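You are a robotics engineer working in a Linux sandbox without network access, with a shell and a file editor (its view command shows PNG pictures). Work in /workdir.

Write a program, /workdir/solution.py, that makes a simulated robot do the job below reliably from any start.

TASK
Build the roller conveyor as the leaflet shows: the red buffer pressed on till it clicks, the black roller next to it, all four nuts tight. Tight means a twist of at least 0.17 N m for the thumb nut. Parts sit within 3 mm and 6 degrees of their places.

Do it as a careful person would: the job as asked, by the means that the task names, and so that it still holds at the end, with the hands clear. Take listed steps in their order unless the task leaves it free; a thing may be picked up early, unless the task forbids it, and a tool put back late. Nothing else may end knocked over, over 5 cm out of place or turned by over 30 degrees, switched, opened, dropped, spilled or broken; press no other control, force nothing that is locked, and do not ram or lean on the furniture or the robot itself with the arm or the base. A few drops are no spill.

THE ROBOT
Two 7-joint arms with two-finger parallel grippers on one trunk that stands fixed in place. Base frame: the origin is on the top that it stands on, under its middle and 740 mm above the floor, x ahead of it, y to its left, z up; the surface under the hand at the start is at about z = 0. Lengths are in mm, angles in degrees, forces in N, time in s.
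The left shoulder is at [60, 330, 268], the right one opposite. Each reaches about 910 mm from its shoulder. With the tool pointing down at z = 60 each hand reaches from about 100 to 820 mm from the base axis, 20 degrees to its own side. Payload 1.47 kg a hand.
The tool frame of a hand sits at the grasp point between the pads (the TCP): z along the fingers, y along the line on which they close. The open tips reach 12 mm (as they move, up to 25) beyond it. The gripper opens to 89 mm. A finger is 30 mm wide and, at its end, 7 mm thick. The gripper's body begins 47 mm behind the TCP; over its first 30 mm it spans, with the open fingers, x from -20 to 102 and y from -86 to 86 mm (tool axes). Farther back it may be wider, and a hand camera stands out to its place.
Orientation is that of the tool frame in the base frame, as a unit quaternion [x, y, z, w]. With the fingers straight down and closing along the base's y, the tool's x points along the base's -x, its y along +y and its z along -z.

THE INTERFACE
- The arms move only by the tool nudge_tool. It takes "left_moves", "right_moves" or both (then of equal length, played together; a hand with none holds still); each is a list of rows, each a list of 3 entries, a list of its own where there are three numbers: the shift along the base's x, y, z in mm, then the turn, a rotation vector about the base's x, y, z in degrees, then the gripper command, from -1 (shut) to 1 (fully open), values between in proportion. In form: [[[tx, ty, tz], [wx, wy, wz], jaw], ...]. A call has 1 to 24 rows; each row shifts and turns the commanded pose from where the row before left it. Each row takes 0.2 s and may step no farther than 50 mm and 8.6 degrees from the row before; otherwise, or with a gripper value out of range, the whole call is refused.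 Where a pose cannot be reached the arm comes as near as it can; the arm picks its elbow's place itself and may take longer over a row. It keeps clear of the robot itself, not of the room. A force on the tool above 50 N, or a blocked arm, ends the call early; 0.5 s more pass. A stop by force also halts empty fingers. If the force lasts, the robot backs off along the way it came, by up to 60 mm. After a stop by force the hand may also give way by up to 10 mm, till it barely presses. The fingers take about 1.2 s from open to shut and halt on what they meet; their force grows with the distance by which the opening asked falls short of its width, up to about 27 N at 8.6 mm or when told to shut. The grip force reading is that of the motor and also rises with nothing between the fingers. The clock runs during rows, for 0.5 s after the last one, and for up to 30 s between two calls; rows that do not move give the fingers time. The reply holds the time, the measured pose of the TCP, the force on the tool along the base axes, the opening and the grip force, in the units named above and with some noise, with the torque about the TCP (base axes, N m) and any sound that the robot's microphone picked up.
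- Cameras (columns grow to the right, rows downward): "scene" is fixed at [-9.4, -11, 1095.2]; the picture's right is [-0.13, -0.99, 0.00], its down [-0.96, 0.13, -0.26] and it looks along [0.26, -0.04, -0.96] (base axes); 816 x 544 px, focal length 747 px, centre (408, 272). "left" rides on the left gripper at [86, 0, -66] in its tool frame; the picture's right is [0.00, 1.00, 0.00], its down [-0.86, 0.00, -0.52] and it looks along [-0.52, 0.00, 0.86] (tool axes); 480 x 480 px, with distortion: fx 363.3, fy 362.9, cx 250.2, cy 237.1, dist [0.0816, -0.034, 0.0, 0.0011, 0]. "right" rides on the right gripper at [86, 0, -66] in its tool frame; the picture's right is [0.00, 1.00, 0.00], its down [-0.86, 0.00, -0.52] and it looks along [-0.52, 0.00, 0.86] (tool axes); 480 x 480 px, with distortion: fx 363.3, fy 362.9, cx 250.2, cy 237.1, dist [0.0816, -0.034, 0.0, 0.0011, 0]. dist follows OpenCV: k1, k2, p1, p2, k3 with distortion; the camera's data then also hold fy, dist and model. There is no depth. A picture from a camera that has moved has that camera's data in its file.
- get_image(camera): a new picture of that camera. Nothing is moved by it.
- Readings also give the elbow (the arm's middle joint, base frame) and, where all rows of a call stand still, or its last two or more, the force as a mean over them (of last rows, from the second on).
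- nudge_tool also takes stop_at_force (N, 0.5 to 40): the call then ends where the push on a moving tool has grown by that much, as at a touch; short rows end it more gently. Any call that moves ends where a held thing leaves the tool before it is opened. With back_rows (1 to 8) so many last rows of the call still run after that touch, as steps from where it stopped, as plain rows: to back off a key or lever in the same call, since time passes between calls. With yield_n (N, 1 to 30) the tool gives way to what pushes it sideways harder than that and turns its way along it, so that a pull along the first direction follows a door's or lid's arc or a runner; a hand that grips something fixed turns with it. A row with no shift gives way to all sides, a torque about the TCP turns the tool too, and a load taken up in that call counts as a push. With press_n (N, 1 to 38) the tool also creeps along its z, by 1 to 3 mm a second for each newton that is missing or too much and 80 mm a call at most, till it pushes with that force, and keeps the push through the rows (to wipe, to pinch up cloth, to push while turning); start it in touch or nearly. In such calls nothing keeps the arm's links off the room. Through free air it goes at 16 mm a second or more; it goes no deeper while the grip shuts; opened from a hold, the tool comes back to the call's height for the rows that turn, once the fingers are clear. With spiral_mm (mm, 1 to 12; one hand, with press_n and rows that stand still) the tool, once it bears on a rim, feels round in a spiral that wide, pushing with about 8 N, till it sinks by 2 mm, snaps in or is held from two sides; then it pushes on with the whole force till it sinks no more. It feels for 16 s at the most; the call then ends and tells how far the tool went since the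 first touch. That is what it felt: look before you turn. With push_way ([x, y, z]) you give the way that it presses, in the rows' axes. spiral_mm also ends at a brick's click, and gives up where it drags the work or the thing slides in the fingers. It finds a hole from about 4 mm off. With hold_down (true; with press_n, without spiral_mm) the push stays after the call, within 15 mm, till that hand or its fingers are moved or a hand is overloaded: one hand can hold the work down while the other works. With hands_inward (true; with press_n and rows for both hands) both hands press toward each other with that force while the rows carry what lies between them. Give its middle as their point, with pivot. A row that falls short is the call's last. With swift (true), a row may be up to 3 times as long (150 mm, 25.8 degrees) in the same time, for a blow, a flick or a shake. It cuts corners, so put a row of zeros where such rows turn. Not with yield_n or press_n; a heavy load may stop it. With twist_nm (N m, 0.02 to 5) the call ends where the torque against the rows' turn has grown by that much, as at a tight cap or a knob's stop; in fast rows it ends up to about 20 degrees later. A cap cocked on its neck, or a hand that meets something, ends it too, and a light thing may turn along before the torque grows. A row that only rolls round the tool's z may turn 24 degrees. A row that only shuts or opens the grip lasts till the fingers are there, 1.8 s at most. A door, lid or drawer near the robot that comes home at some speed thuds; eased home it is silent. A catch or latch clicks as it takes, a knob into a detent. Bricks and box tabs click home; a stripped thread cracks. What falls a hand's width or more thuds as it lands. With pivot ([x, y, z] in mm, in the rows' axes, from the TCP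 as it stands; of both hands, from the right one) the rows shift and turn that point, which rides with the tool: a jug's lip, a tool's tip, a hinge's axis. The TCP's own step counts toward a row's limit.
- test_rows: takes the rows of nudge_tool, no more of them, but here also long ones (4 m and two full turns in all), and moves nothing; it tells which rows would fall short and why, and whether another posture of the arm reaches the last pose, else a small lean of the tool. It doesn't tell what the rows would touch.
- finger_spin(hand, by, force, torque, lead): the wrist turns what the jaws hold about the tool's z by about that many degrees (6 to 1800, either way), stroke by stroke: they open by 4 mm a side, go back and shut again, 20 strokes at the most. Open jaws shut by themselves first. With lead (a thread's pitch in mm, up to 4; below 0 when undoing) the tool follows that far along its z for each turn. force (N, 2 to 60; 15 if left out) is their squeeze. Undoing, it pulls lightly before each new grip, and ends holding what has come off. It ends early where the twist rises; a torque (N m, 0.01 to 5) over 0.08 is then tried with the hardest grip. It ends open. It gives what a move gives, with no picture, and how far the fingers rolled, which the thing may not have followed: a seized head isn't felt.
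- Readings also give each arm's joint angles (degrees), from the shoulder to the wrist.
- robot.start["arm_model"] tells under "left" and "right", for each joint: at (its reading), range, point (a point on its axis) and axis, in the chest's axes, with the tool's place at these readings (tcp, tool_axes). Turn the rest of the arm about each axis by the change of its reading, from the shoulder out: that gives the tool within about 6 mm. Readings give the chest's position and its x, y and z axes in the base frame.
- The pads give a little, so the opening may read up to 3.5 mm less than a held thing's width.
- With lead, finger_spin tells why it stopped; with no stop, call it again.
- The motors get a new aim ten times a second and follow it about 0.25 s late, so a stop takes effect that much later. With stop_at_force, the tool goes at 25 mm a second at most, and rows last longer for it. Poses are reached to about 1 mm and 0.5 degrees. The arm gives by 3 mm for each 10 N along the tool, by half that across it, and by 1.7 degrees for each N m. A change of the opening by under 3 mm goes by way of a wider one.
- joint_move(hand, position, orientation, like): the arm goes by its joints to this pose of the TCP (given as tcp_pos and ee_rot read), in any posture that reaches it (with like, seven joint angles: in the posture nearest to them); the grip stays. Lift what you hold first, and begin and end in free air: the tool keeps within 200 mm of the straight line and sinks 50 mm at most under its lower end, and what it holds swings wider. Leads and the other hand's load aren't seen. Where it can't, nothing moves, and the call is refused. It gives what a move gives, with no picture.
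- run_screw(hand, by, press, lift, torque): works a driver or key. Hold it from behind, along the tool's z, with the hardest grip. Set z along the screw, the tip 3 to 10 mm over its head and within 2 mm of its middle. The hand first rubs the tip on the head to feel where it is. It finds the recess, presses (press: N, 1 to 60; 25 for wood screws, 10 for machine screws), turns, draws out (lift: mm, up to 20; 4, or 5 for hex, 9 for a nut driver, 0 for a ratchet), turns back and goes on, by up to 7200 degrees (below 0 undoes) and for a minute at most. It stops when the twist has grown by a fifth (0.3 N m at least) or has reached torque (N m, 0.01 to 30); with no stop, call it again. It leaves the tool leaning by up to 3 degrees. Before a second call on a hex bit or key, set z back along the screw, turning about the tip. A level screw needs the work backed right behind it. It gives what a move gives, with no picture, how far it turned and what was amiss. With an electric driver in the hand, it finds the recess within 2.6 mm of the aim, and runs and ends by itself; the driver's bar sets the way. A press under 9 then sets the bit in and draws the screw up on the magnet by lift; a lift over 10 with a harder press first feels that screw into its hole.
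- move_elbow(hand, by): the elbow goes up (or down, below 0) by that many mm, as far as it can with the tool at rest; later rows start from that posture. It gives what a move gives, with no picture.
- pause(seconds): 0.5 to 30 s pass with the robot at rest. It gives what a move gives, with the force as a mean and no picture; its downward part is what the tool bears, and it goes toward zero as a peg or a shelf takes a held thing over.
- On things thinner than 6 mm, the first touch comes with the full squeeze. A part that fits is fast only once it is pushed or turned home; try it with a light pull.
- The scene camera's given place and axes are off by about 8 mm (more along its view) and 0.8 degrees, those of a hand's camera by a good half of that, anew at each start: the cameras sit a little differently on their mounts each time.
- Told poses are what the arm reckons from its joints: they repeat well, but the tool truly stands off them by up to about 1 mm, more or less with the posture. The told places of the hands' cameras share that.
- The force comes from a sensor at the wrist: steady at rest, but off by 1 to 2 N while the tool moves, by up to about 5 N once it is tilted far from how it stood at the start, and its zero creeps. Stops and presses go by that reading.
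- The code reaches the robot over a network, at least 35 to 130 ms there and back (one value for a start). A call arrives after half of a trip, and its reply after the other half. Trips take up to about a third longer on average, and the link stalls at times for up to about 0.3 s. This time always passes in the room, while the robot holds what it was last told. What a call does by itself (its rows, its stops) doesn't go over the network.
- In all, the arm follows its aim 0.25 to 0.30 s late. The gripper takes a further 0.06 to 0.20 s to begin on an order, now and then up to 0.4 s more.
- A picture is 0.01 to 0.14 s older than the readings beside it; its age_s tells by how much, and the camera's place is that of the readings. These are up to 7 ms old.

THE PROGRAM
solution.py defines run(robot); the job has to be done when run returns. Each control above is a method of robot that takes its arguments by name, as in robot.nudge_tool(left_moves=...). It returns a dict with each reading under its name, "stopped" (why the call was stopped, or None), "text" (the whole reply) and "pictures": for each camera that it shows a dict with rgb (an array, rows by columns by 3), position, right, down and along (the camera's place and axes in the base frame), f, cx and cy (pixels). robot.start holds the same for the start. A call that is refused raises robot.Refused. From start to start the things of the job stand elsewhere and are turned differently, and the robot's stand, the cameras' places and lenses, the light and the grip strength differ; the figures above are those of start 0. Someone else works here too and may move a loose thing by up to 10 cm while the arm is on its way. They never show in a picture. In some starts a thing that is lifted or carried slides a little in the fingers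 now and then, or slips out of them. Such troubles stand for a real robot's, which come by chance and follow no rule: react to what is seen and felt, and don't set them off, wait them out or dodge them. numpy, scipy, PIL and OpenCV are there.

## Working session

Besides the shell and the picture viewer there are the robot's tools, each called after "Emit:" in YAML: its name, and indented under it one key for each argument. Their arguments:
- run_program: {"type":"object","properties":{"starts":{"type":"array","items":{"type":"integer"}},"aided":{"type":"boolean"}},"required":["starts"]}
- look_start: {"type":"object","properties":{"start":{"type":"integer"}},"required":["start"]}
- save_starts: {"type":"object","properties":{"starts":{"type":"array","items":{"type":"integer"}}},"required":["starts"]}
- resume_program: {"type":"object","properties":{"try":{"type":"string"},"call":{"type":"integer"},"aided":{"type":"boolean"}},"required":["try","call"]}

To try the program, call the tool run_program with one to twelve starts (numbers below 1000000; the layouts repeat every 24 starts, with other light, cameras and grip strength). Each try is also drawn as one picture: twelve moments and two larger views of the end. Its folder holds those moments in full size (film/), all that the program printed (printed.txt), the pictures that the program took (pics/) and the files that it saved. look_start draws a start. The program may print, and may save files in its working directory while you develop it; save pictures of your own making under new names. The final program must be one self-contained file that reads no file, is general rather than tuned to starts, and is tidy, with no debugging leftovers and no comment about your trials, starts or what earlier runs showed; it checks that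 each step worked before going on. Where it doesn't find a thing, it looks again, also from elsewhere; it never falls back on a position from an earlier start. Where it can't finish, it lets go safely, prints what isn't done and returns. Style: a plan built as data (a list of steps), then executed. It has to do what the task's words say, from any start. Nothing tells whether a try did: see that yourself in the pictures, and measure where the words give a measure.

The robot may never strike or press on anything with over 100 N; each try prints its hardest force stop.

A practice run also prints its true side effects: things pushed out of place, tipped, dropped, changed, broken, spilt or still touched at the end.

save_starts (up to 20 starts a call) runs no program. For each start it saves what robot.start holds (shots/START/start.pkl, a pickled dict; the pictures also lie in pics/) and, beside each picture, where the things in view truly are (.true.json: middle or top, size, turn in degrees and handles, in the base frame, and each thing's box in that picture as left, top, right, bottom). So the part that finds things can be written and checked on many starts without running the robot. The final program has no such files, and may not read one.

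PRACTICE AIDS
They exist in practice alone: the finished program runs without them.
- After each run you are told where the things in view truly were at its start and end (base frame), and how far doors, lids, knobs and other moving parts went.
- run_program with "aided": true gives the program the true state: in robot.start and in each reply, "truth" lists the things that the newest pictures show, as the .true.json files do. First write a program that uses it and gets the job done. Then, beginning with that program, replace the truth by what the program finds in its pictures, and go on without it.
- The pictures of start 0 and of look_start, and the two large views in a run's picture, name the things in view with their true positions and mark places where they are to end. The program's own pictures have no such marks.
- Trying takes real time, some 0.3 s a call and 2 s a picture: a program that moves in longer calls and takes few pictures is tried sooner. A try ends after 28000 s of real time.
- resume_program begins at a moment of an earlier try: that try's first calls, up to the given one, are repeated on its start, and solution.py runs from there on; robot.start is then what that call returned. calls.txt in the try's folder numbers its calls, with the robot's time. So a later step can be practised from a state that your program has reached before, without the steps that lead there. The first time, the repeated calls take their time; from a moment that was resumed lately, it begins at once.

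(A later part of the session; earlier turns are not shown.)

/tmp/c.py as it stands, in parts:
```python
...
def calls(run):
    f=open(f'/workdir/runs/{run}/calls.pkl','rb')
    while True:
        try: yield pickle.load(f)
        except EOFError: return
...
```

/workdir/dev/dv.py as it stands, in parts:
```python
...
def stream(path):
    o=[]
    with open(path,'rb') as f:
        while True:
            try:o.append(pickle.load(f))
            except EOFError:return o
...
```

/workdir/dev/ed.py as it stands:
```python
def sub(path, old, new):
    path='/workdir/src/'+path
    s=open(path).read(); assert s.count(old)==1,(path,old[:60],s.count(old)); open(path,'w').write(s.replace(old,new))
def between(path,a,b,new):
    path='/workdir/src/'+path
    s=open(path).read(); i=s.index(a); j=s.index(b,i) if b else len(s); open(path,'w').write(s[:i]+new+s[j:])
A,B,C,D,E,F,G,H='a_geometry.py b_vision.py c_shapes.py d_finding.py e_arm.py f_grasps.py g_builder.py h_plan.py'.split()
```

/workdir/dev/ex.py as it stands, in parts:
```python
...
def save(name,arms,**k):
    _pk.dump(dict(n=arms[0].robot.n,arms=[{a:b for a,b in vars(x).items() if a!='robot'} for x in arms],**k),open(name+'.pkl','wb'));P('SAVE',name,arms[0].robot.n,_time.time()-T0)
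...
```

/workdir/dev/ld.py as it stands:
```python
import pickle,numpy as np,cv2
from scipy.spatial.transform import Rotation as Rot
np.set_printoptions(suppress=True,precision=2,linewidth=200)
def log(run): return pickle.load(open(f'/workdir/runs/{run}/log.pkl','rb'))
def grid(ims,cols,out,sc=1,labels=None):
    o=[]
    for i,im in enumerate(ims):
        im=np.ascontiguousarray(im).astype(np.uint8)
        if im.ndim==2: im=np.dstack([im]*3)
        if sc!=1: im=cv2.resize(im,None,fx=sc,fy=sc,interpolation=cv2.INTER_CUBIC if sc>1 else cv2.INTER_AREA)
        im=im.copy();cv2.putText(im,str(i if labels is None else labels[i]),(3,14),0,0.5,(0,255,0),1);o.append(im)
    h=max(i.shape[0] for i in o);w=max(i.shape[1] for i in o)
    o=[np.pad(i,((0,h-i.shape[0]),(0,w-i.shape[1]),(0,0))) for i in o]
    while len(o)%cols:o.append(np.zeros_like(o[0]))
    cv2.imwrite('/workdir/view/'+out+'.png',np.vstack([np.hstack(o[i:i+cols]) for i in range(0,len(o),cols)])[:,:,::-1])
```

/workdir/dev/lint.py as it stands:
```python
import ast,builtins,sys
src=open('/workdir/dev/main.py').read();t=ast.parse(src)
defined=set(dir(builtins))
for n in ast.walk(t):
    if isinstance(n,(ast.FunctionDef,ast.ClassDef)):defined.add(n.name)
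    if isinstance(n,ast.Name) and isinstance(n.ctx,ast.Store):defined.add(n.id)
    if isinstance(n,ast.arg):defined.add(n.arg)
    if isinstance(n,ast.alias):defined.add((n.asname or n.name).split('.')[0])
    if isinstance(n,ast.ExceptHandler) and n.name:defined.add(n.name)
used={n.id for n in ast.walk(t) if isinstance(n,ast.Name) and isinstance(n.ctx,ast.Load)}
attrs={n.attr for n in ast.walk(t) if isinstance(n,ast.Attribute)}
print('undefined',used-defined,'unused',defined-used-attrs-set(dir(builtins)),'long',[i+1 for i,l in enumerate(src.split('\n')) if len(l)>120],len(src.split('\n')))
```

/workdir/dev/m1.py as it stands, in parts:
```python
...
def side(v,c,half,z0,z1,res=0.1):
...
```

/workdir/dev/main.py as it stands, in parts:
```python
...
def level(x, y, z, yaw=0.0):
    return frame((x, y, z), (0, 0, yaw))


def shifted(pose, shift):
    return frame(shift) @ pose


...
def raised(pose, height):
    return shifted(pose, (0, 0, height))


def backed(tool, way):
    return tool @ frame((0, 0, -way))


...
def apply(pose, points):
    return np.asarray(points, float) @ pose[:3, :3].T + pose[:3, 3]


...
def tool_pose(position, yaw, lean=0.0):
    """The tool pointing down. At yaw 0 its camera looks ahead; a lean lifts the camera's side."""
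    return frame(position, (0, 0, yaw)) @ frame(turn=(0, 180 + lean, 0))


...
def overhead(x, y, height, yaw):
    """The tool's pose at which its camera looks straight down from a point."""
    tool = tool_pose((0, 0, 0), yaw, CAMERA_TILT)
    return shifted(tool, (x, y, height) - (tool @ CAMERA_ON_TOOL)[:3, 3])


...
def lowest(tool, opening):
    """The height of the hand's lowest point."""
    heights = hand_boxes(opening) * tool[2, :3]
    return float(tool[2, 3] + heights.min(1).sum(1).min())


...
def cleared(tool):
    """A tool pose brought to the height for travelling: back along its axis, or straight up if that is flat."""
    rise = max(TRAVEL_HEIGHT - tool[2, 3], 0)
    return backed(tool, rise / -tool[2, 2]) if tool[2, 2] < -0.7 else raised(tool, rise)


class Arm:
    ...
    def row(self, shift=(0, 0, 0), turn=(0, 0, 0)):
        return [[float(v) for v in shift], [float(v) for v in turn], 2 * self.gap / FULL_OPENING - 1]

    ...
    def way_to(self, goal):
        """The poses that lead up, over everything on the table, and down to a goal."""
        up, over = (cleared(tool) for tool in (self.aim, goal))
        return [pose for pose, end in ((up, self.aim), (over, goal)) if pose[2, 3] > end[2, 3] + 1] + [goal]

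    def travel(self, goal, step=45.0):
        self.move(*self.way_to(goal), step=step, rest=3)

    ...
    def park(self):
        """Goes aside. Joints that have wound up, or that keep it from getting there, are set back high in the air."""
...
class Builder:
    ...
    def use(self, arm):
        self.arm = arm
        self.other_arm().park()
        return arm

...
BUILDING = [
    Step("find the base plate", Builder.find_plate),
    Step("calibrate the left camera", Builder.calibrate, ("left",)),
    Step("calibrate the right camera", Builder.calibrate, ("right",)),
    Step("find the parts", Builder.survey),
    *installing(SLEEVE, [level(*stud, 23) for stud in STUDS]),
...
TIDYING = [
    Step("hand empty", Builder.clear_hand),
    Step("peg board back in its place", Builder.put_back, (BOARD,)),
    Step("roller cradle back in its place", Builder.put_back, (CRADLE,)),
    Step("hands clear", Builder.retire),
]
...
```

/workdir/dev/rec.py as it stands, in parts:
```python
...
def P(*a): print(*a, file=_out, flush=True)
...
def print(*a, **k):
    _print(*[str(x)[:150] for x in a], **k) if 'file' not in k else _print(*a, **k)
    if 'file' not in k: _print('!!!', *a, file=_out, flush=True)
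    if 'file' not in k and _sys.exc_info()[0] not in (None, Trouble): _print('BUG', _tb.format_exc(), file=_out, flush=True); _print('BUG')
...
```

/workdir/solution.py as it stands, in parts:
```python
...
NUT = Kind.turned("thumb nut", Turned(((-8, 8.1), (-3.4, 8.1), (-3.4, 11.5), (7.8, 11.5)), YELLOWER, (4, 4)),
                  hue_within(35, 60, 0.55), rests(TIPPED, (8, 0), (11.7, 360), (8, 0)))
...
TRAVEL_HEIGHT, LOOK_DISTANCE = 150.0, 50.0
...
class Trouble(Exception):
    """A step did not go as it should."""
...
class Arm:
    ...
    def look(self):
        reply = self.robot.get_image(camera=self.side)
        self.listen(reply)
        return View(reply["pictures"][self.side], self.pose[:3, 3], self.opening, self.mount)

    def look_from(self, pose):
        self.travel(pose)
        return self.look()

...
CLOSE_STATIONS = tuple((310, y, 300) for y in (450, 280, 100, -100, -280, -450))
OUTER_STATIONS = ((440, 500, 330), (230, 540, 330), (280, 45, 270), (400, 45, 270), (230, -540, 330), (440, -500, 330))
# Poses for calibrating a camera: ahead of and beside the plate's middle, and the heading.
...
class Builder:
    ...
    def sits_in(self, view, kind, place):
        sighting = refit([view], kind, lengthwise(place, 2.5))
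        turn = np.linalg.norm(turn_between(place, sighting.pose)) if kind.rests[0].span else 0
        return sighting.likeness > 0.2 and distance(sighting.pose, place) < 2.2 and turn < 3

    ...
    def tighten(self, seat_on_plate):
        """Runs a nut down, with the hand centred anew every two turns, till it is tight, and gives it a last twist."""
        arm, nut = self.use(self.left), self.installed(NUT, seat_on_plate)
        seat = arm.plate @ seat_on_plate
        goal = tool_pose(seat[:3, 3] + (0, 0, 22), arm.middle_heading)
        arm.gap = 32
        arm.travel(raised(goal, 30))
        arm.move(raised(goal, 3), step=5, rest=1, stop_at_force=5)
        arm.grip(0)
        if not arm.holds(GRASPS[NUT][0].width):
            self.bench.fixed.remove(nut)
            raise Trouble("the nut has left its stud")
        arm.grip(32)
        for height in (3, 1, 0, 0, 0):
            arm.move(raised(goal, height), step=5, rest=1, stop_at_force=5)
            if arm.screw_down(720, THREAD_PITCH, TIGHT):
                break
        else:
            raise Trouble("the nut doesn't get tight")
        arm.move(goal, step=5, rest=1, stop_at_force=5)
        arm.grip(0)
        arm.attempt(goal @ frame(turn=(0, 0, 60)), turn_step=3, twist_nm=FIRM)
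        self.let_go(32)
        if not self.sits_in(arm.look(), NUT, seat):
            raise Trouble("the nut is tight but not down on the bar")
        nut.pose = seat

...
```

View /workdir/view/b.png

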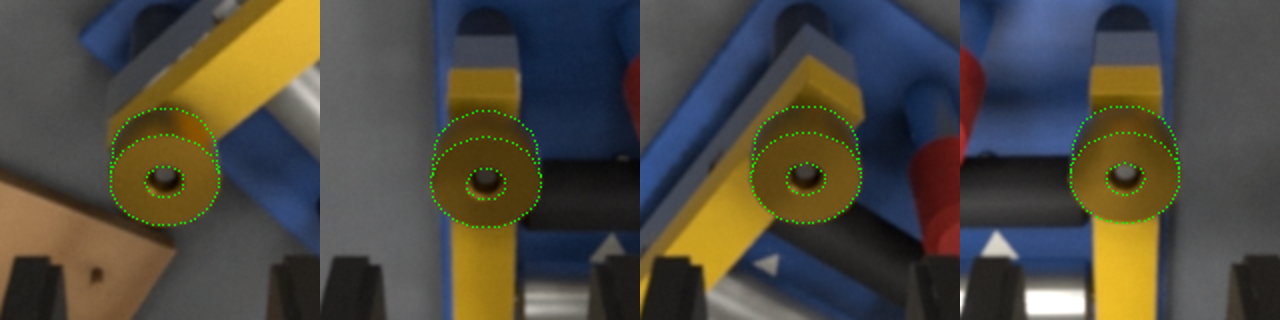

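```bash
cd /workdir/dev; for s in 100 101 102 103 105; do echo "-- $s"; awk '/== 20 /,/== 24 /' ../runs/026_start$s/out.txt | awk '/^== /{printf "\n"} /hold/{h=$0; sub(/\].*/,"",h); n=split(h,a," "); p=a[n]} /lower True/{g=$0; sub(/\]$/,"",g); sub(/ *$/,"",g); n=split(g,a," "); printf "turned by %.0f  ", a[n]-p}' | tr '\n' ' '; echo; done; python3 - <<'EOF'
from dv import *
for run in ('026_start105','026_start101'):
    C=stream(f'/workdir/runs/{run}/calls.pkl')
    i=[i for i,c in enumerate(C) if 'twist_nm' in c[1]][0]
    for n,k,r in C[i-6:i+3]:
        if 'left_moment' in r:print(n,[x for x in k if 'moves' not in x],r['left_moment'],r['left_contact_force'],r['left_opening'],r['left_finger_force'],round(r['left_joint angles'][-1]),r.get('fingers rolled'),(r['stopped'] or '')[:50])
EOF
```

```text
-- 100
 turned by 7   turned by 1   turned by 5   turned by -7   
-- 101
 turned by 7   turned by 6   turned by 5   turned by -4   
-- 102
 turned by -7   turned by 3   turned by -7   turned by 7   
-- 103
 turned by 1   turned by -2   turned by -6   turned by -5   
-- 105
 turned by -1   turned by 3   turned by 3   turned by 3   
nudge_tool [] [0.03, -0.04, 0.02] [-0.2, 0.0, -0.3] 31.9 0.1 2 None 
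nudge_tool ['stop_at_force'] [0.02, -0.06, 0.01] [-0.4, -0.1, -0.5] 31.9 0.0 2 None 
finger_spin ['hand', 'by', 'lead', 'torque'] [0.01, -0.03, 0.01] [-0.2, 0.0, -0.5] 36.9 0.1 21 31.0 the twist at the wrist rose to the torque asked fo
nudge_tool [] [0.03, -0.08, 0.01] [-0.5, -0.2, -0.4] 31.5 0.1 2 None 
nudge_tool ['stop_at_force'] [-0.02, -0.11, 0.02] [-0.7, 0.2, -0.7] 31.5 0.1 2 None 
nudge_tool [] [-0.1, -0.05, 0.02] [-0.6, 0.3, -0.5] 23.6 20.3 2 None 
nudge_tool ['twist_nm'] [0.0, -0.1, 0.04] [-0.4, 0.6, -0.5] 23.6 19.9 -56 None 
nudge_tool [] [-0.05, -0.06, 0.01] [-0.3, 0.5, -0.3] 31.9 0.0 -56 None 
nudge_tool [] [-0.02, -0.05, 0.01] [-0.4, 0.2, -0.8] 31.9 0.1 -56 None 
nudge_tool [] [0.01, -0.17, 0.01] [-0.9, -0.1, 0.4] 31.9 0.2 2 None 
nudge_tool ['stop_at_force'] [0.02, -0.16, 0.0] [-0.9, -0.2, 0.5] 31.9 0.0 3 None 
finger_spin ['hand', 'by', 'lead', 'torque'] [0.02, -0.14, 0.01] [-0.8, -0.1, 0.6] 36.4 0.1 22 31.0 the twist at the wrist rose to the torque asked fo
nudge_tool [] [0.0, -0.2, 0.0] [-1.2, 0.0, 0.3] 32.4 0.1 2 None 
nudge_tool ['stop_at_force'] [-0.01, -0.12, 0.0] [-0.7, 0.1, 0.5] 32.4 0.1 2 None 
nudge_tool [] [0.01, -0.18, 0.01] [0.7, 2.6, 0.6] 23.6 28.2 2 None 
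nudge_tool ['twist_nm'] [0.01, -0.16, -0.05] [-0.8, -0.1, 0.5] 23.6 28.3 -10 None stopped in row 5 (left hand): the torque grew by t
nudge_tool [] [0.07, -0.17, 0.0] [-1.0, -0.4, 0.6] 31.6 0.1 -10 None 
nudge_tool [] [0.05, -0.15, 0.0] [-0.9, -0.3, 0.5] 31.6 0.0 -10 None 
```

```bash
cd /workdir/dev; sed -n '121,200p' rec.py; ls; cat build.sh
```

```text
def _binit(self, r):
    _init(self, r); _B[0] = self
    if _cfg.get('state'): _restore(self, _pk.load(open('/workdir/runs/' + _cfg['state'] + '.pkl', 'rb')))
Builder.__init__ = _binit
ATTEMPTS = _cfg.get('attempts', ATTEMPTS)
if _cfg.get('hook'): exec(open('/workdir/dev/' + _cfg['hook'] + '.py').read())
def run(robot):
    global BUILDING, TIDYING
    keep = _cfg.get('only') or range(_cfg.get('last', 99))
    BUILDING, TIDYING = ([_logged(i, s) for i, s in enumerate(_PLAN) if i in keep and any(s is t for t in L)] for L in (BUILDING, TIDYING))
    r = Rec(robot)
    try: _run(r)
    except Exception: P(_tb.format_exc()); raise
    P('END clock', r.clock, 'wall', round(_time.time() - _T0))
ba.py
ba2.py
build.sh
c.py
cal_004_start0_left.npy
cal_004_start0_right.npy
cal_004_start3_left.npy
config.txt
core0.py
core1.py
dv.py
e1.py
e2.py
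e3.py
e4.py
e5.py
e6.py
e7.py
e8.py
ed.py
ex.py
explib.py
grid.py
inject.py
lay.py
ld.py
lint.py
m1.py
m2.py
main.py
main017.py
mont.py
mounts.pkl
o.sh
p.out
p1.py
reach.py
rec.py
ri.py
rs.py
sh.py
t1.py
t10.py
t11.py
t2.py
t3.py
t4.py
t5.py
t6.py
t7.py
t8.py
t9.py
tr.py
tw.py
#!/bin/bash
cd /workdir; cat src/*.py > dev/main.py; cp dev/main.py solution.py
for t in "$@"; do cat dev/$t.py >> solution.py; done
python3 -c "import ast;ast.parse(open('solution.py').read())"
```

```bash
cd /workdir/dev; cat > probe.py <<'EOF'
def _probe(b):
    b.right.park(); b.left.park()
    def code(arm, goal, *onward):
        poses = arm.way_to(goal) + list(onward)
        rows = arm.rows(poses + [cleared(poses[-1])], 1000, 60)
        t = b.robot._r.test_rows(**{f"{arm.side}_moves": rows})["text"]
        return '.' if 'fall short' not in t else 'b' if 'body' in t else 'j' if 'joint' in t else 'o'
    for arm in (b.left, b.right):
        arm.gap = 34
        b.use(arm); arm.travel(tool_pose((330, 150 * arm.outward, 200), arm.middle_heading))
        P(arm.side)
        for x, y, h in ((150, 110, 330), (120, 110, 330), (90, 110, 330), (120, 60, 330), (120, 130, 400), (60, 130, 400), (120, 0, 400), (100, 540, 330), (60, 540, 400)):
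            P('station', x, y, h, [code(arm, overhead(x, y * arm.outward, h, yaw * arm.outward)) for yaw in (180, 90, 270)])
        for lean in (0, 30, 45, 60):
            for r in (78, 90, 105, 130):
                line = []
                for phi in (-120, -90, -60, -30, 0, 30, 60, 90, 120):
                    s = ''
                    for rel in (-45, 0, 45):
                        if arm is b.left and lean == 0 or arm is b.right and (phi > 30 or lean == 60 and rel): s += ' '; continue
                        yaw = phi + 180 + rel if arm is b.left else (phi + 180 + 90) / 2 + rel
                        tool = tool_pose(apply(b.left.foot @ level(0, 0, 0, phi), (r, 0, 0)), yaw, lean)
                        tool = raised(tool, 2 - lowest(tool, 24)); tool = shifted(tool, -16 * tool[:3, 2] * (1, 1, 0))
                        s += code(arm, backed(tool, 50), tool)
                    line.append(s)
                P(lean, str(r).rjust(3), '|'.join(line))
BUILDING[0] = BUILDING[0]._replace(skill=_probe); _PLAN = BUILDING + TIDYING
EOF
echo "dict(hook='probe',only=[0],attempts=1)" > config.txt; ./build.sh rec
```

```text
(no output)
```

Emit:
run_program:
  starts: [104]

```text
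start 104: the program ran to its end; ended at 58 s after 623 calls; force stops 0; side effects: none; picture: runs/027_start104/film.png
truly, at the start (base frame, mm): leg sleeve middle [282.0, 278.0, 24.0], turned -74.0 degrees; leg sleeve middle [303.0, 392.0, 24.0], turned -74.0 degrees; leg sleeve middle [318.0, 343.0, 24.0], turned -74.0 degrees; leg sleeve middle [332.0, 293.0, 24.0], turned -74.0 degrees; side rail middle [400.0, -154.0, 11.0], turned -86.0 degrees; guide bar middle [406.0, 149.0, 7.0], turned -92.0 degrees; side rail middle [448.0, -115.0, 11.0], turned -92.0 degrees; guide bar middle [465.0, 205.0, 7.0], turned -96.0 degrees; steel roller middle [293.0, -139.0, 18.0], turned -86.0 degrees; steel roller middle [296.0, -181.0, 18.0], turned -86.0 degrees; steel roller middle [302.0, -265.0, 18.0], turned -86.0 degrees; steel roller middle [305.0, -307.0, 18.0], turned -86.0 degrees; steel roller middle [308.0, -349.0, 18.0], turned -86.0 degrees; brake roller middle [299.0, -223.0, 18.0], turned -86.0 degrees; thumb nut middle [203.0, 364.0, 17.0], turned -74.0 degrees; thumb nut middle [218.0, 314.0, 17.0], turned -74.0 degrees
truly, at the end (base frame, mm): leg sleeve middle [282.0, 278.0, 24.0], turned -74.0 degrees; leg sleeve middle [303.0, 392.0, 24.0], turned -74.0 degrees; leg sleeve middle [318.0, 343.0, 24.0], turned -74.0 degrees; leg sleeve middle [332.0, 293.0, 24.0], turned -74.0 degrees; side rail middle [400.0, -154.0, 11.0], turned -86.0 degrees; guide bar middle [406.0, 149.0, 7.0], turned -92.0 degrees; side rail middle [448.0, -115.0, 11.0], turned -92.0 degrees; guide bar middle [465.0, 205.0, 7.0], turned -96.0 degrees; steel roller middle [293.0, -139.0, 18.0], turned -86.0 degrees; steel roller middle [296.0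, -181.0, 18.0], turned -86.0 degrees; steel roller middle [302.0, -265.0, 18.0], turned -86.0 degrees; steel roller middle [305.0, -307.0, 18.0], turned -86.0 degrees; steel roller middle [308.0, -349.0, 18.0], turned -86.0 degrees; brake roller middle [299.0, -223.0, 18.0], turned -86.0 degrees; thumb nut middle [203.0, 364.0, 17.0], turned -74.0 degrees; thumb nut middle [218.0, 314.0, 17.0], turned -74.0 degrees
The conveyor is built.
```

```bash
cd /workdir; cat runs/027_start104/out.txt | cut -c1-150
```

```text
== 0 find the base plate  call 0 clock 0 wall 0
left
station 150 110 330 ['.', '.', '.']
station 120 110 330 ['.', '.', '.']
station 90 110 330 ['.', '.', '.']
station 120 60 330 ['.', '.', '.']
station 120 130 400 ['.', '.', '.']
station 60 130 400 ['.', '.', '.']
station 120 0 400 ['b', '.', '.']
station 100 540 330 ['b', '.', 'b']
station 60 540 400 ['b', '.', '.']
0  78    |   |   |   |   |   |   |   |   
0  90    |   |   |   |   |   |   |   |   
0 105    |   |   |   |   |   |   |   |   
0 130    |   |   |   |   |   |   |   |   
30  78 bbb|bbb|bbb|bbb|bbb|bbb|bbb|bbb|bbb
30  90 bbb|bbb|bbb|bbb|bbb|bbb|bbb|bbb|bbb
30 105 bbb|bbb|bbb|bbb|bbb|bbb|bbb|bbb|bbb
30 130 bbb|bbb|bbb|bbb|bbb|bbb|bbb|bbb|bbb
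45  78 bbb|bbb|bbb|bbb|bbb|bbb|bbb|bbb|bbb
45  90 bbb|bbj|bbb|bjb|bbb|bbb|jbb|bbb|bbb
45 105 bbb|bbb|bbb|bbb|bbb|bbb|jbb|bbb|bbb
45 130 bbb|bbb|bbb|bbb|bjb|bbb|bbb|bbb|bbb
60  78 bbb|bbb|bbj|bjb|bjb|bbb|jbb|bbb|bbb
60  90 bbb|bbb|bbj|bjb|jjb|bbb|jbb|bbb|bbb
60 105 bbb|bbj|bbj|bjb|bjb|bjb|jbb|bbb|bbb
60 130 bbb|bbj|bbj|bbb|bbb|bjb|jbb|bbb|bbb
right
station 150 110 330 ['.', '.', '.']
station 120 110 330 ['.', '.', '.']
station 90 110 330 ['.', '.', '.']
station 120 60 330 ['.', '.', '.']
station 120 130 400 ['.', '.', '.']
station 60 130 400 ['.', '.', '.']
station 120 0 400 ['b', '.', '.']
station 100 540 330 ['b', '.', 'b']
station 60 540 400 ['b', '.', '.']
0  78 joo|joo|ooo|ooo|ooo|ooo|   |   |   
0  90 ooo|joo|ooo|ooo|ooo|ooo|   |   |   
0 105 ooo|ooo|ooo|ooo|ooo|ooo|   |   |   
0 130 ooo|ooo|ooo|ooo|o..|ooo|   |   |   
30  78 ooo|ooo|ooo|ooo|ooo|ooo|   |   |   
30  90 ooo|ooo|ooo|ooo|ooo|ooo|   |   |   
30 105 ooo|ooo|ooo|ooo|ooo|ooo|   |   |   
30 130 ooo|ooo|joo|ooo|ooo|ooo|   |   |   
45  78 joo|joo|ooo|ooo|ooo|ooo|   |   |   
45  90 joo|joo|ooo|ooo|ooo|ooo|   |   |   
45 105 ooo|joo|ooo|ooo|ooo|ooo|   |   |   
45 130 ooo|joo|ooo|ooo|ooo|ooo|   |   |   
60  78  o | o | o | o | o | o |   |   |   
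60  90  o | o | o | o | o | o |   |   |   
60 105  o | o | o | o | o | o |   |   |   
60 130  o | o | o | o | o | o |   |   |   
!!! The conveyor is built.
END clock 41.2 wall 531
```

```bash
cd /workdir/dev; cat > probe.py <<'EOF'
def _probe(b):
    b.right.park(); b.left.park()
    for arm in (b.left, b.right):
        arm.gap = 34
        b.use(arm); arm.travel(tool_pose((330, 200, 200), 110 if arm is b.right else 150))
        P(arm.side)
        for lean in (0, 20, 45, 60, 75):
            for r in (90, 115, 140):
                for phi in (-20,):
                    for yaw in (70, 115, 160, 205, 250):
                        tool = tool_pose(apply(b.left.foot @ level(0, 0, 0, phi), (r, 0, 0)), yaw, lean)
                        tool = raised(tool, 2 - lowest(tool, 24)); tool = shifted(tool, -16 * tool[:3, 2] * (1, 1, 0))
                        rows = arm.rows([backed(tool, 80), tool], 1000, 60)
                        t = b.robot._r.test_rows(**{f"{arm.side}_moves": rows})["text"]
                        P(arm.side[0], lean, r, yaw, len(rows), t.replace('\n', ' '))
BUILDING[0] = BUILDING[0]._replace(skill=_probe); _PLAN = BUILDING + TIDYING
EOF
./build.sh rec
```

```text
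(no output)
```

Emit:
resume_program:
  try: "027_start104"
  call: 1

```text
start 104: the program ran to its end; ended at 30 s after 154 calls; force stops 0; side effects: none; picture: runs/028_start104/film.png
truly, at the start (base frame, mm): leg sleeve middle [282.0, 278.0, 24.0], turned -74.0 degrees; leg sleeve middle [303.0, 392.0, 24.0], turned -74.0 degrees; leg sleeve middle [318.0, 343.0, 24.0], turned -74.0 degrees; leg sleeve middle [332.0, 293.0, 24.0], turned -74.0 degrees; side rail middle [400.0, -154.0, 11.0], turned -86.0 degrees; guide bar middle [406.0, 149.0, 7.0], turned -92.0 degrees; side rail middle [448.0, -115.0, 11.0], turned -92.0 degrees; guide bar middle [465.0, 205.0, 7.0], turned -96.0 degrees; steel roller middle [293.0, -139.0, 18.0], turned -86.0 degrees; steel roller middle [296.0, -181.0, 18.0], turned -86.0 degrees; steel roller middle [302.0, -265.0, 18.0], turned -86.0 degrees; steel roller middle [305.0, -307.0, 18.0], turned -86.0 degrees; steel roller middle [308.0, -349.0, 18.0], turned -86.0 degrees; brake roller middle [299.0, -223.0, 18.0], turned -86.0 degrees; thumb nut middle [203.0, 364.0, 17.0], turned -74.0 degrees; thumb nut middle [218.0, 314.0, 17.0], turned -74.0 degrees
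truly, at the end (base frame, mm): leg sleeve middle [282.0, 278.0, 24.0], turned -74.0 degrees; leg sleeve middle [303.0, 392.0, 24.0], turned -74.0 degrees; leg sleeve middle [318.0, 343.0, 24.0], turned -74.0 degrees; leg sleeve middle [332.0, 293.0, 24.0], turned -74.0 degrees; side rail middle [400.0, -154.0, 11.0], turned -86.0 degrees; guide bar middle [406.0, 149.0, 7.0], turned -92.0 degrees; side rail middle [448.0, -115.0, 11.0], turned -92.0 degrees; guide bar middle [465.0, 205.0, 7.0], turned -96.0 degrees; steel roller middle [293.0, -139.0, 18.0], turned -86.0 degrees; steel roller middle [296.0, -181.0, 18.0], turned -86.0 degrees; steel roller middle [302.0, -265.0, 18.0], turned -86.0 degrees; brake roller middle [299.0, -223.0, 18.0], turned -86.0 degrees; thumb nut middle [203.0, 364.0, 17.0], turned -74.0 degrees; thumb nut middle [218.0, 314.0, 17.0], turned -74.0 degrees; thumb nut middle [232.0, 264.0, 17.0], turned -74.0 degrees; thumb nut middle [253.0, 378.0, 17.0], turned -74.0 degrees
The conveyor is built.
```

```bash
cd /workdir; f=$(ls -d runs/028*)/out.txt; grep "^l 45 90 160\|^r 20 90 115\|^l 60 115 160" $f | cut -c1-500; python3 - $f <<'EOF'
import re,sys,collections
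T=collections.defaultdict(list)
for l in open(sys.argv[1]):
    m=re.match(r'([lr]) (\d+) (\d+) (\d+) (\d+) (.*)',l)
    if not m:continue
    t=m.group(6);s=re.search(r'short by ([\d.]+)',t);row=re.search(r'\(row (\d+)',t)
    c='ok' if 'fall short' not in t else ('b' if 'body' in t else 'j' if 'joint' in t else 'o')+str(round(float(s.group(1))))+('L' if row.group(1)==m.group(5) else '')+('*' if re.search('another posture.*? reaches',t) and 'no other' not in t else '')
    T[m.group(1,2,3)].append(c.ljust(7))
for k,v in T.items():print(*[x.rjust(3) for x in k],*v)
EOF
```

```text
l 45 90 160 2 left hand would fall short: row 1, 2 (row 1: the arm would meet the robot's body; short by 197.0 mm and 30.0 degrees; no clear posture reaches the last pose from here)
l 60 115 160 3 left hand would fall short: row 1, 2, 3 (row 1: joint 4 at its end (1 is at the shoulder); short by 62.0 mm and 13.0 degrees; no clear posture reaches the last pose from here)
r 20 90 115 2 right hand would fall short: row 1, 2 (row 1: the arm would meet the other arm; short by 80.0 mm and 6.0 degrees; no clear posture reaches the last pose from here)
  l   0  90 b45     j34     b40     j34     b46    
  l   0 115 b26     j15     j15     j16     b27    
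  l   0 140 j71L    j71L*   j71L*   j71L*   j71L   
  l  20  90 b53     j98     j111    j85     b45    
  l  20 115 b26     j81     j94     j67     b77L   
  l  20 140 b25L    j63     j78     j49     b21L   
  l  45  90 b13     b33     b197    j11     b80L   
  l  45 115 b38L    b29     b179    j6      b29L   
  l  45 140 b5L     j10     j147    j119    ok     
  l  60  90 b76L    b58     b69     j36     b64L   
  l  60 115 b19L    j39     j62     j29     b8L    
  l  60 140 ok      b44     j55     j24     ok     
  l  75  90 b65L    b76     b86     j7      b53    
  l  75 115 b10L    j69     b80     b23     b37*   
  l  75 140 ok      b63     j60     j92     ok     
  r   0  90 o50     o47     o57     o59     o58    
  r   0 115 b26     o17     o22     o22     b25    
  r   0 140 o74L    ok      ok      ok      b25L   
  r  20  90 b52     o80     o110    o118    o21    
  r  20 115 j45     o51     o84     o94     o59    
  r  20 140 j36     o17     o60     o64     o36    
  r  45  90 o22     o145    o9      o67     o62    
  r  45 115 o20     o132    o139    o52     o46    
  r  45 140 o17     o119    o119    o40     o28*   
  r  60  90 o45     o32     o27     o81     o19    
  r  60 115 o42     o28     o17     o71     o11    
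  r  60 140 o41     o23     o9      o61     o3*    
  r  75  90 o65     o54     o96     o98     o34    
  r  75 115 o60     o49     o84     o87     o27*   
  r  75 140 o56     o45     o74     o77     o22*   
```

```bash
cd /workdir/dev; cat > p1.py <<'EOF'
from ed import *
sub(G,'''OUTER_STATIONS = ((440, 500, 330), (230, 540, 330), (280, 45, 270), (400, 45, 270), (230, -540, 330), (440, -500, 330))''',
'''OUTER_STATIONS = ((440, 500, 330), (230, 540, 330), (140, 110, 330), (280, 45, 270), (400, 45, 270), (140, -110, 330),
                  (230, -540, 330), (440, -500, 330))''')
sub(G,'''        if not self.sits_in(arm.look(), NUT, seat):
            raise Trouble("the nut is tight''','''        if not self.sits_in(arm.look_from(backed(goal, LOOK_DISTANCE)), NUT, seat):
            raise Trouble("the nut is tight''')
EOF
python3 p1.py; echo 'dict()' > config.txt; ./build.sh; python3 lint.py; tail -12 ../solution.py; grep -c "" ../solution.py; grep -n "open(\|pickle" ../solution.py; cd ..; cp -r src src_029
```

```text
undefined set() unused {'_', 'run', '__init__'} long [] 1854
        except Exception as trouble:  # whatever it was, the hand mustn't be left holding a part
            print(f"{step.name}: {trouble}")
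            troubled = True
    return [step for step in left if not is_done(step)]


def run(robot):
    builder = Builder(robot)
    undone = carry_out(builder, BUILDING)
    for step in TIDYING:
        undone += carry_out(builder, [step])
    print("Not done: " + "; ".join(step.name for step in undone) if undone else "The conveyor is built.")
1853
```

Emit:
run_program:
  starts: [106,107,108,109,110,111]

```text
start 106: the program ran to its end; ended at 1592 s after 572 calls; force stops 0; side effects: none; picture: runs/029_start106/film.png
truly, at the start (base frame, mm): leg sleeve middle [251.0, 276.0, 24.0], turned -122.0 degrees; leg sleeve middle [350.0, 336.0, 24.0], turned -122.0 degrees; leg sleeve middle [323.0, 292.0, 24.0], turned -122.0 degrees; leg sleeve middle [295.0, 248.0, 24.0], turned -122.0 degrees; side rail middle [369.0, -171.0, 11.0], turned -104.0 degrees; guide bar middle [435.0, 235.0, 7.0], turned -88.0 degrees; side rail middle [461.0, -94.0, 11.0], turned -88.0 degrees; guide bar middle [482.0, 200.0, 7.0], turned -90.0 degrees; steel roller middle [241.0, -167.0, 18.0], turned -95.0 degrees; steel roller middle [237.0, -209.0, 18.0], turned -95.0 degrees; steel roller middle [230.0, -293.0, 18.0], turned -95.0 degrees; steel roller middle [226.0, -334.0, 18.0], turned -95.0 degrees; steel roller middle [222.0, -376.0, 18.0], turned -95.0 degrees; brake roller middle [233.0, -251.0, 18.0], turned -95.0 degrees; thumb nut middle [262.0, 391.0, 17.0], turned -122.0 degrees; thumb nut middle [235.0, 347.0, 17.0], turned -122.0 degrees
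truly, at the end (base frame, mm): leg sleeve middle [348.0, -73.0, 23.0], turned -120.0 degrees; leg sleeve middle [256.0, -73.0, 23.0], turned -158.0 degrees; leg sleeve middle [256.0, 163.0, 23.0], turned -120.0 degrees; leg sleeve middle [348.0, 163.0, 23.0], turned -120.0 degrees; side rail middle [348.0, 45.0, 49.0], turned -90.0 degrees; guide bar middle [348.0, 44.0, 67.0], turned -90.0 degrees; side rail middle [256.0, 45.0, 49.0], turned -90.0 degrees; guide bar middle [256.0, 45.0, 67.0], turned -90.0 degrees; steel roller middle [302.0, 99.0, 54.0], turned -90.0 degrees; steel roller middle [302.0, 136.0, 54.0], turned -90.0 degrees; steel roller middle [302.0, -8.0, 54.0], turned -90.0 degrees; steel roller middle [303.0, 27.0, 54.0], turned -90.0 degrees; steel roller middle [302.0, 64.0, 54.0], turned -90.0 degrees; brake roller middle [302.0, -45.0, 54.0], turned -90.0 degrees; thumb nut middle [348.0, -73.0, 82.0], turned -141.0 degrees; thumb nut middle [256.0, -73.0, 82.0], turned -147.0 degrees
steel roller 2 of 5 in its place: the steel roller has fallen
thumb nut 4 of 4 in its place: the thumb nut has fallen
The conveyor is built.

start 107: the program ran to its end; ended at 1366 s after 480 calls; force stops 0; side effects: none; picture: runs/029_start107/film.png
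truly, at the start (base frame, mm): leg sleeve middle [245.0, 286.0, 24.0], turned -78.0 degrees; leg sleeve middle [274.0, 399.0, 24.0], turned -78.0 degrees; leg sleeve middle [285.0, 348.0, 24.0], turned -78.0 degrees; leg sleeve middle [296.0, 297.0, 24.0], turned -78.0 degrees; side rail middle [395.0, -156.0, 11.0], turned -94.0 degrees; guide bar middle [400.0, 120.0, 7.0], turned -84.0 degrees; side rail middle [459.0, -77.0, 11.0], turned -95.0 degrees; guide bar middle [472.0, 261.0, 7.0], turned -89.0 degrees; steel roller middle [195.0, -152.0, 18.0], turned -68.0 degrees; steel roller middle [211.0, -191.0, 18.0], turned -68.0 degrees; steel roller middle [243.0, -268.0, 18.0], turned -68.0 degrees; steel roller middle [259.0, -307.0, 18.0], turned -68.0 degrees; steel roller middle [275.0, -346.0, 18.0], turned -68.0 degrees; brake roller middle [227.0, -230.0, 18.0], turned -68.0 degrees; thumb nut middle [183.0, 326.0, 17.0], turned -78.0 degrees; thumb nut middle [194.0, 275.0, 17.0], turned -78.0 degrees
truly, at the end (base frame, mm): leg sleeve middle [348.0, 163.0, 23.0], turned -83.0 degrees; leg sleeve middle [256.0, -73.0, 23.0], turned -66.0 degrees; leg sleeve middle [256.0, 163.0, 23.0], turned -82.0 degrees; leg sleeve middle [348.0, -74.0, 23.0], turned -100.0 degrees; side rail middle [256.0, 46.0, 49.0], turned -90.0 degrees; guide bar middle [256.0, 45.0, 67.0], turned -90.0 degrees; side rail middle [349.0, 46.0, 49.0], turned -90.0 degrees; guide bar middle [348.0, 44.0, 67.0], turned -90.0 degrees; steel roller middle [302.0, -8.0, 54.0], turned -90.0 degrees; steel roller middle [302.0, 28.0, 54.0], turned -90.0 degrees; steel roller middle [301.0, 136.0, 54.0], turned -90.0 degrees; brake roller middle [302.0, -44.0, 54.0], turned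 -90.0 degrees; thumb nut middle [256.0, 163.0, 82.0], turned -95.0 degrees; thumb nut middle [348.0, -73.0, 82.0], turned -97.0 degrees; thumb nut middle [348.0, 163.0, 82.0], turned -119.0 degrees; thumb nut middle [256.0, -73.0, 82.0], turned -91.0 degrees
The conveyor is built.

start 108: the program ran to its end; ended at 1353 s after 493 calls; force stops 0; side effects: none; picture: runs/029_start108/film.png
truly, at the start (base frame, mm): leg sleeve middle [250.0, 242.0, 24.0], turned -88.0 degrees; leg sleeve middle [297.0, 348.0, 24.0], turned -88.0 degrees; leg sleeve middle [300.0, 296.0, 24.0], turned -88.0 degrees; leg sleeve middle [302.0, 244.0, 24.0], turned -88.0 degrees; side rail middle [409.0, -137.0, 11.0], turned -84.0 degrees; guide bar middle [426.0, 259.0, 7.0], turned -92.0 degrees; side rail middle [470.0, -136.0, 11.0], turned -90.0 degrees; guide bar middle [477.0, 192.0, 7.0], turned -89.0 degrees; steel roller middle [299.0, -182.0, 18.0], turned -93.0 degrees; steel roller middle [297.0, -224.0, 18.0], turned -93.0 degrees; steel roller middle [293.0, -307.0, 18.0], turned -93.0 degrees; steel roller middle [291.0, -349.0, 18.0], turned -93.0 degrees; steel roller middle [289.0, -391.0, 18.0], turned -93.0 degrees; brake roller middle [295.0, -265.0, 18.0], turned -93.0 degrees; thumb nut middle [193.0, 344.0, 17.0], turned -88.0 degrees; thumb nut middle [196.0, 292.0, 17.0], turned -88.0 degrees
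truly, at the end (base frame, mm): leg sleeve middle [349.0, 163.0, 23.0], turned -91.0 degrees; leg sleeve middle [257.0, -73.0, 23.0], turned -106.0 degrees; leg sleeve middle [257.0, 163.0, 23.0], turned -95.0 degrees; leg sleeve middle [348.0, -72.0, 23.0], turned -92.0 degrees; side rail middle [348.0, 46.0, 49.0], turned -90.0 degrees; guide bar middle [349.0, 45.0, 67.0], turned -90.0 degrees; side rail middle [256.0, 46.0, 49.0], turned -90.0 degrees; guide bar middle [256.0, 45.0, 67.0], turned -90.0 degrees; steel roller middle [302.0, -9.0, 54.0], turned -90.0 degrees; steel roller middle [303.0, 28.0, 54.0], turned -90.0 degrees; steel roller middle [302.0, 64.0, 54.0], turned -90.0 degrees; steel roller middle [302.0, 100.0, 54.0], turned -90.0 degrees; steel roller middle [302.0, 136.0, 54.0], turned -90.0 degrees; brake roller middle [302.0, -44.0, 54.0], turned -90.0 degrees; thumb nut middle [256.0, 163.0, 82.0], turned -108.0 degrees; thumb nut middle [348.0, -73.0, 82.0], turned -114.0 degrees
The conveyor is built.

start 109: the program ran to its end; ended at 1658 s after 580 calls; force stops 0; side effects: none; picture: runs/029_start109/film.png
truly, at the start (base frame, mm): leg sleeve middle [291.0, 295.0, 24.0], turned -64.0 degrees; leg sleeve middle [292.0, 411.0, 24.0], turned -64.0 degrees; leg sleeve middle [315.0, 364.0, 24.0], turned -64.0 degrees; leg sleeve middle [338.0, 317.0, 24.0], turned -64.0 degrees; side rail middle [402.0, -87.0, 11.0], turned -93.0 degrees; guide bar middle [415.0, 271.0, 7.0], turned -86.0 degrees; side rail middle [471.0, -118.0, 11.0], turned -89.0 degrees; guide bar middle [470.0, 178.0, 7.0], turned -88.0 degrees; steel roller middle [268.0, -177.0, 18.0], turned -106.0 degrees; steel roller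 middle [257.0, -218.0, 18.0], turned -106.0 degrees; steel roller middle [234.0, -299.0, 18.0], turned -106.0 degrees; steel roller middle [223.0, -339.0, 18.0], turned -106.0 degrees; steel roller middle [211.0, -379.0, 18.0], turned -106.0 degrees; brake roller middle [245.0, -258.0, 18.0], turned -106.0 degrees; thumb nut middle [199.0, 366.0, 17.0], turned -64.0 degrees; thumb nut middle [221.0, 319.0, 17.0], turned -64.0 degrees
truly, at the end (base frame, mm): leg sleeve middle [349.0, 163.0, 23.0], turned -60.0 degrees; leg sleeve middle [256.0, -72.0, 23.0], turned -58.0 degrees; leg sleeve middle [257.0, 163.0, 23.0], turned -60.0 degrees; leg sleeve middle [348.0, -72.0, 23.0], turned -45.0 degrees; side rail middle [256.0, 46.0, 49.0], turned -90.0 degrees; guide bar middle [348.0, 45.0, 67.0], turned -90.0 degrees; side rail middle [348.0, 46.0, 49.0], turned -90.0 degrees; guide bar middle [256.0, 44.0, 67.0], turned -90.0 degrees; steel roller middle [302.0, 100.0, 54.0], turned -90.0 degrees; steel roller middle [302.0, 136.0, 54.0], turned -90.0 degrees; steel roller middle [302.0, -8.0, 54.0], turned -90.0 degrees; steel roller middle [302.0, 28.0, 54.0], turned -90.0 degrees; steel roller middle [302.0, 64.0, 54.0], turned -90.0 degrees; brake roller middle [301.0, -44.0, 54.0], turned -90.0 degrees; thumb nut middle [256.0, -73.0, 82.0], turned -87.0 degrees; thumb nut middle [256.0, 163.0, 82.0], turned -82.0 degrees
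side rail 1 of 2 in its place: the side rail has fallen
side rail 1 of 2 in its place: the side rail has slipped from the fingers
The conveyor is built.

start 110: the program ran to its end; ended at 1455 s after 528 calls; force stops 0; side effects: none; picture: runs/029_start110/film.png
truly, at the start (base frame, mm): leg sleeve middle [303.0, 253.0, 24.0], turned -97.0 degrees; leg sleeve middle [368.0, 349.0, 24.0], turned -97.0 degrees; leg sleeve middle [362.0, 298.0, 24.0], turned -97.0 degrees; leg sleeve middle [355.0, 246.0, 24.0], turned -97.0 degrees; side rail middle [380.0, -168.0, 11.0], turned -100.0 degrees; guide bar middle [439.0, 172.0, 7.0], turned -90.0 degrees; side rail middle [437.0, -145.0, 11.0], turned -90.0 degrees; guide bar middle [476.0, 212.0, 7.0], turned -88.0 degrees; steel roller middle [184.0, -147.0, 18.0], turned -70.0 degrees; steel roller middle [199.0, -187.0, 18.0], turned -70.0 degrees; steel roller middle [227.0, -266.0, 18.0], turned -70.0 degrees; steel roller middle [241.0, -305.0, 18.0], turned -70.0 degrees; steel roller middle [256.0, -345.0, 18.0], turned -70.0 degrees; brake roller middle [213.0, -226.0, 18.0], turned -70.0 degrees; thumb nut middle [265.0, 363.0, 17.0], turned -97.0 degrees; thumb nut middle [259.0, 311.0, 17.0], turned -97.0 degrees
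truly, at the end (base frame, mm): leg sleeve middle [349.0, -73.0, 23.0], turned -96.0 degrees; leg sleeve middle [256.0, -74.0, 23.0], turned -85.0 degrees; leg sleeve middle [256.0, 163.0, 23.0], turned -84.0 degrees; leg sleeve middle [349.0, 164.0, 23.0], turned -83.0 degrees; side rail middle [349.0, 45.0, 49.0], turned -90.0 degrees; guide bar middle [348.0, 44.0, 67.0], turned -90.0 degrees; side rail middle [256.0, 45.0, 49.0], turned -90.0 degrees; guide bar middle [256.0, 45.0, 67.0], turned -90.0 degrees; steel roller middle [303.0, 28.0, 54.0], turned -90.0 degrees; steel roller middle [302.0, 64.0, 54.0], turned -90.0 degrees; steel roller middle [301.0, -8.0, 54.0], turned -90.0 degrees; steel roller middle [302.0, 100.0, 54.0], turned -90.0 degrees; steel roller middle [301.0, 136.0, 54.0], turned -90.0 degrees; brake roller middle [300.0, -45.0, 54.0], turned -90.0 degrees; thumb nut middle [256.0, 163.0, 82.0], turned -115.0 degrees; thumb nut middle [348.0, -73.0, 82.0], turned -121.0 degrees
steel roller 4 of 5 in its place: the steel roller has fallen
The conveyor is built.

start 111: the program ran to its end; ended at 1356 s after 500 calls; force stops 0; side effects: none; picture: runs/029_start111/film.png
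truly, at the start (base frame, mm): leg sleeve middle [261.0, 224.0, 24.0], turned -86.0 degrees; leg sleeve middle [307.0, 331.0, 24.0], turned -86.0 degrees; leg sleeve middle [310.0, 280.0, 24.0], turned -86.0 degrees; leg sleeve middle [313.0, 228.0, 24.0], turned -86.0 degrees; side rail middle [407.0, -135.0, 11.0], turned -85.0 degrees; guide bar middle [387.0, 270.0, 7.0], turned -84.0 degrees; side rail middle [465.0, -111.0, 11.0], turned -85.0 degrees; guide bar middle [468.0, 208.0, 7.0], turned -89.0 degrees; steel roller middle [279.0, -177.0, 18.0], turned -106.0 degrees; steel roller middle [267.0, -218.0, 18.0], turned -106.0 degrees; steel roller middle [245.0, -299.0, 18.0], turned -106.0 degrees; steel roller middle [233.0, -339.0, 18.0], turned -106.0 degrees; steel roller middle [222.0, -380.0, 18.0], turned -106.0 degrees; brake roller middle [256.0, -258.0, 18.0], turned -106.0 degrees; thumb nut middle [203.0, 325.0, 17.0], turned -86.0 degrees; thumb nut middle [206.0, 273.0, 17.0], turned -86.0 degrees
truly, at the end (base frame, mm): leg sleeve middle [349.0, 163.0, 23.0], turned -99.0 degrees; leg sleeve middle [256.0, -73.0, 23.0], turned -81.0 degrees; leg sleeve middle [256.0, 163.0, 23.0], turned -97.0 degrees; leg sleeve middle [348.0, -73.0, 23.0], turned -100.0 degrees; side rail middle [348.0, 46.0, 49.0], turned -90.0 degrees; guide bar middle [348.0, 45.0, 67.0], turned -90.0 degrees; side rail middle [256.0, 46.0, 49.0], turned -90.0 degrees; guide bar middle [256.0, 45.0, 67.0], turned -90.0 degrees; steel roller middle [301.0, 63.0, 54.0], turned -90.0 degrees; steel roller middle [302.0, 100.0, 54.0], turned -90.0 degrees; steel roller middle [301.0, 136.0, 54.0], turned -90.0 degrees; steel roller middle [302.0, -8.0, 54.0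], turned -90.0 degrees; steel roller middle [302.0, 28.0, 54.0], turned -90.0 degrees; brake roller middle [301.0, -45.0, 54.0], turned -90.0 degrees; thumb nut middle [256.0, -73.0, 82.0], turned -110.0 degrees; thumb nut middle [256.0, 163.0, 82.0], turned -105.0 degrees
The conveyor is built.
```

```bash
cd /workdir; cat > dev/ends.py <<'EOF'
import sys,glob
from PIL import Image,ImageDraw
runs=sys.argv[1:];o=Image.new('RGB',(3*520,((len(runs)+2)//3)*330))
for i,r in enumerate(runs):
    f=sorted(glob.glob(f'/workdir/runs/{r}/film/*.png'))[-1];im=Image.open(f).convert('RGB').resize((520,325));ImageDraw.Draw(im).text((20,310),r,fill=(0,255,0))
    o.paste(im,(i%3*520,i//3*330))
o.save('/workdir/view/a.png')
EOF
python3 dev/ends.py 029_start1{06,07,08,09,10,11}
```

```text
(no output)
```

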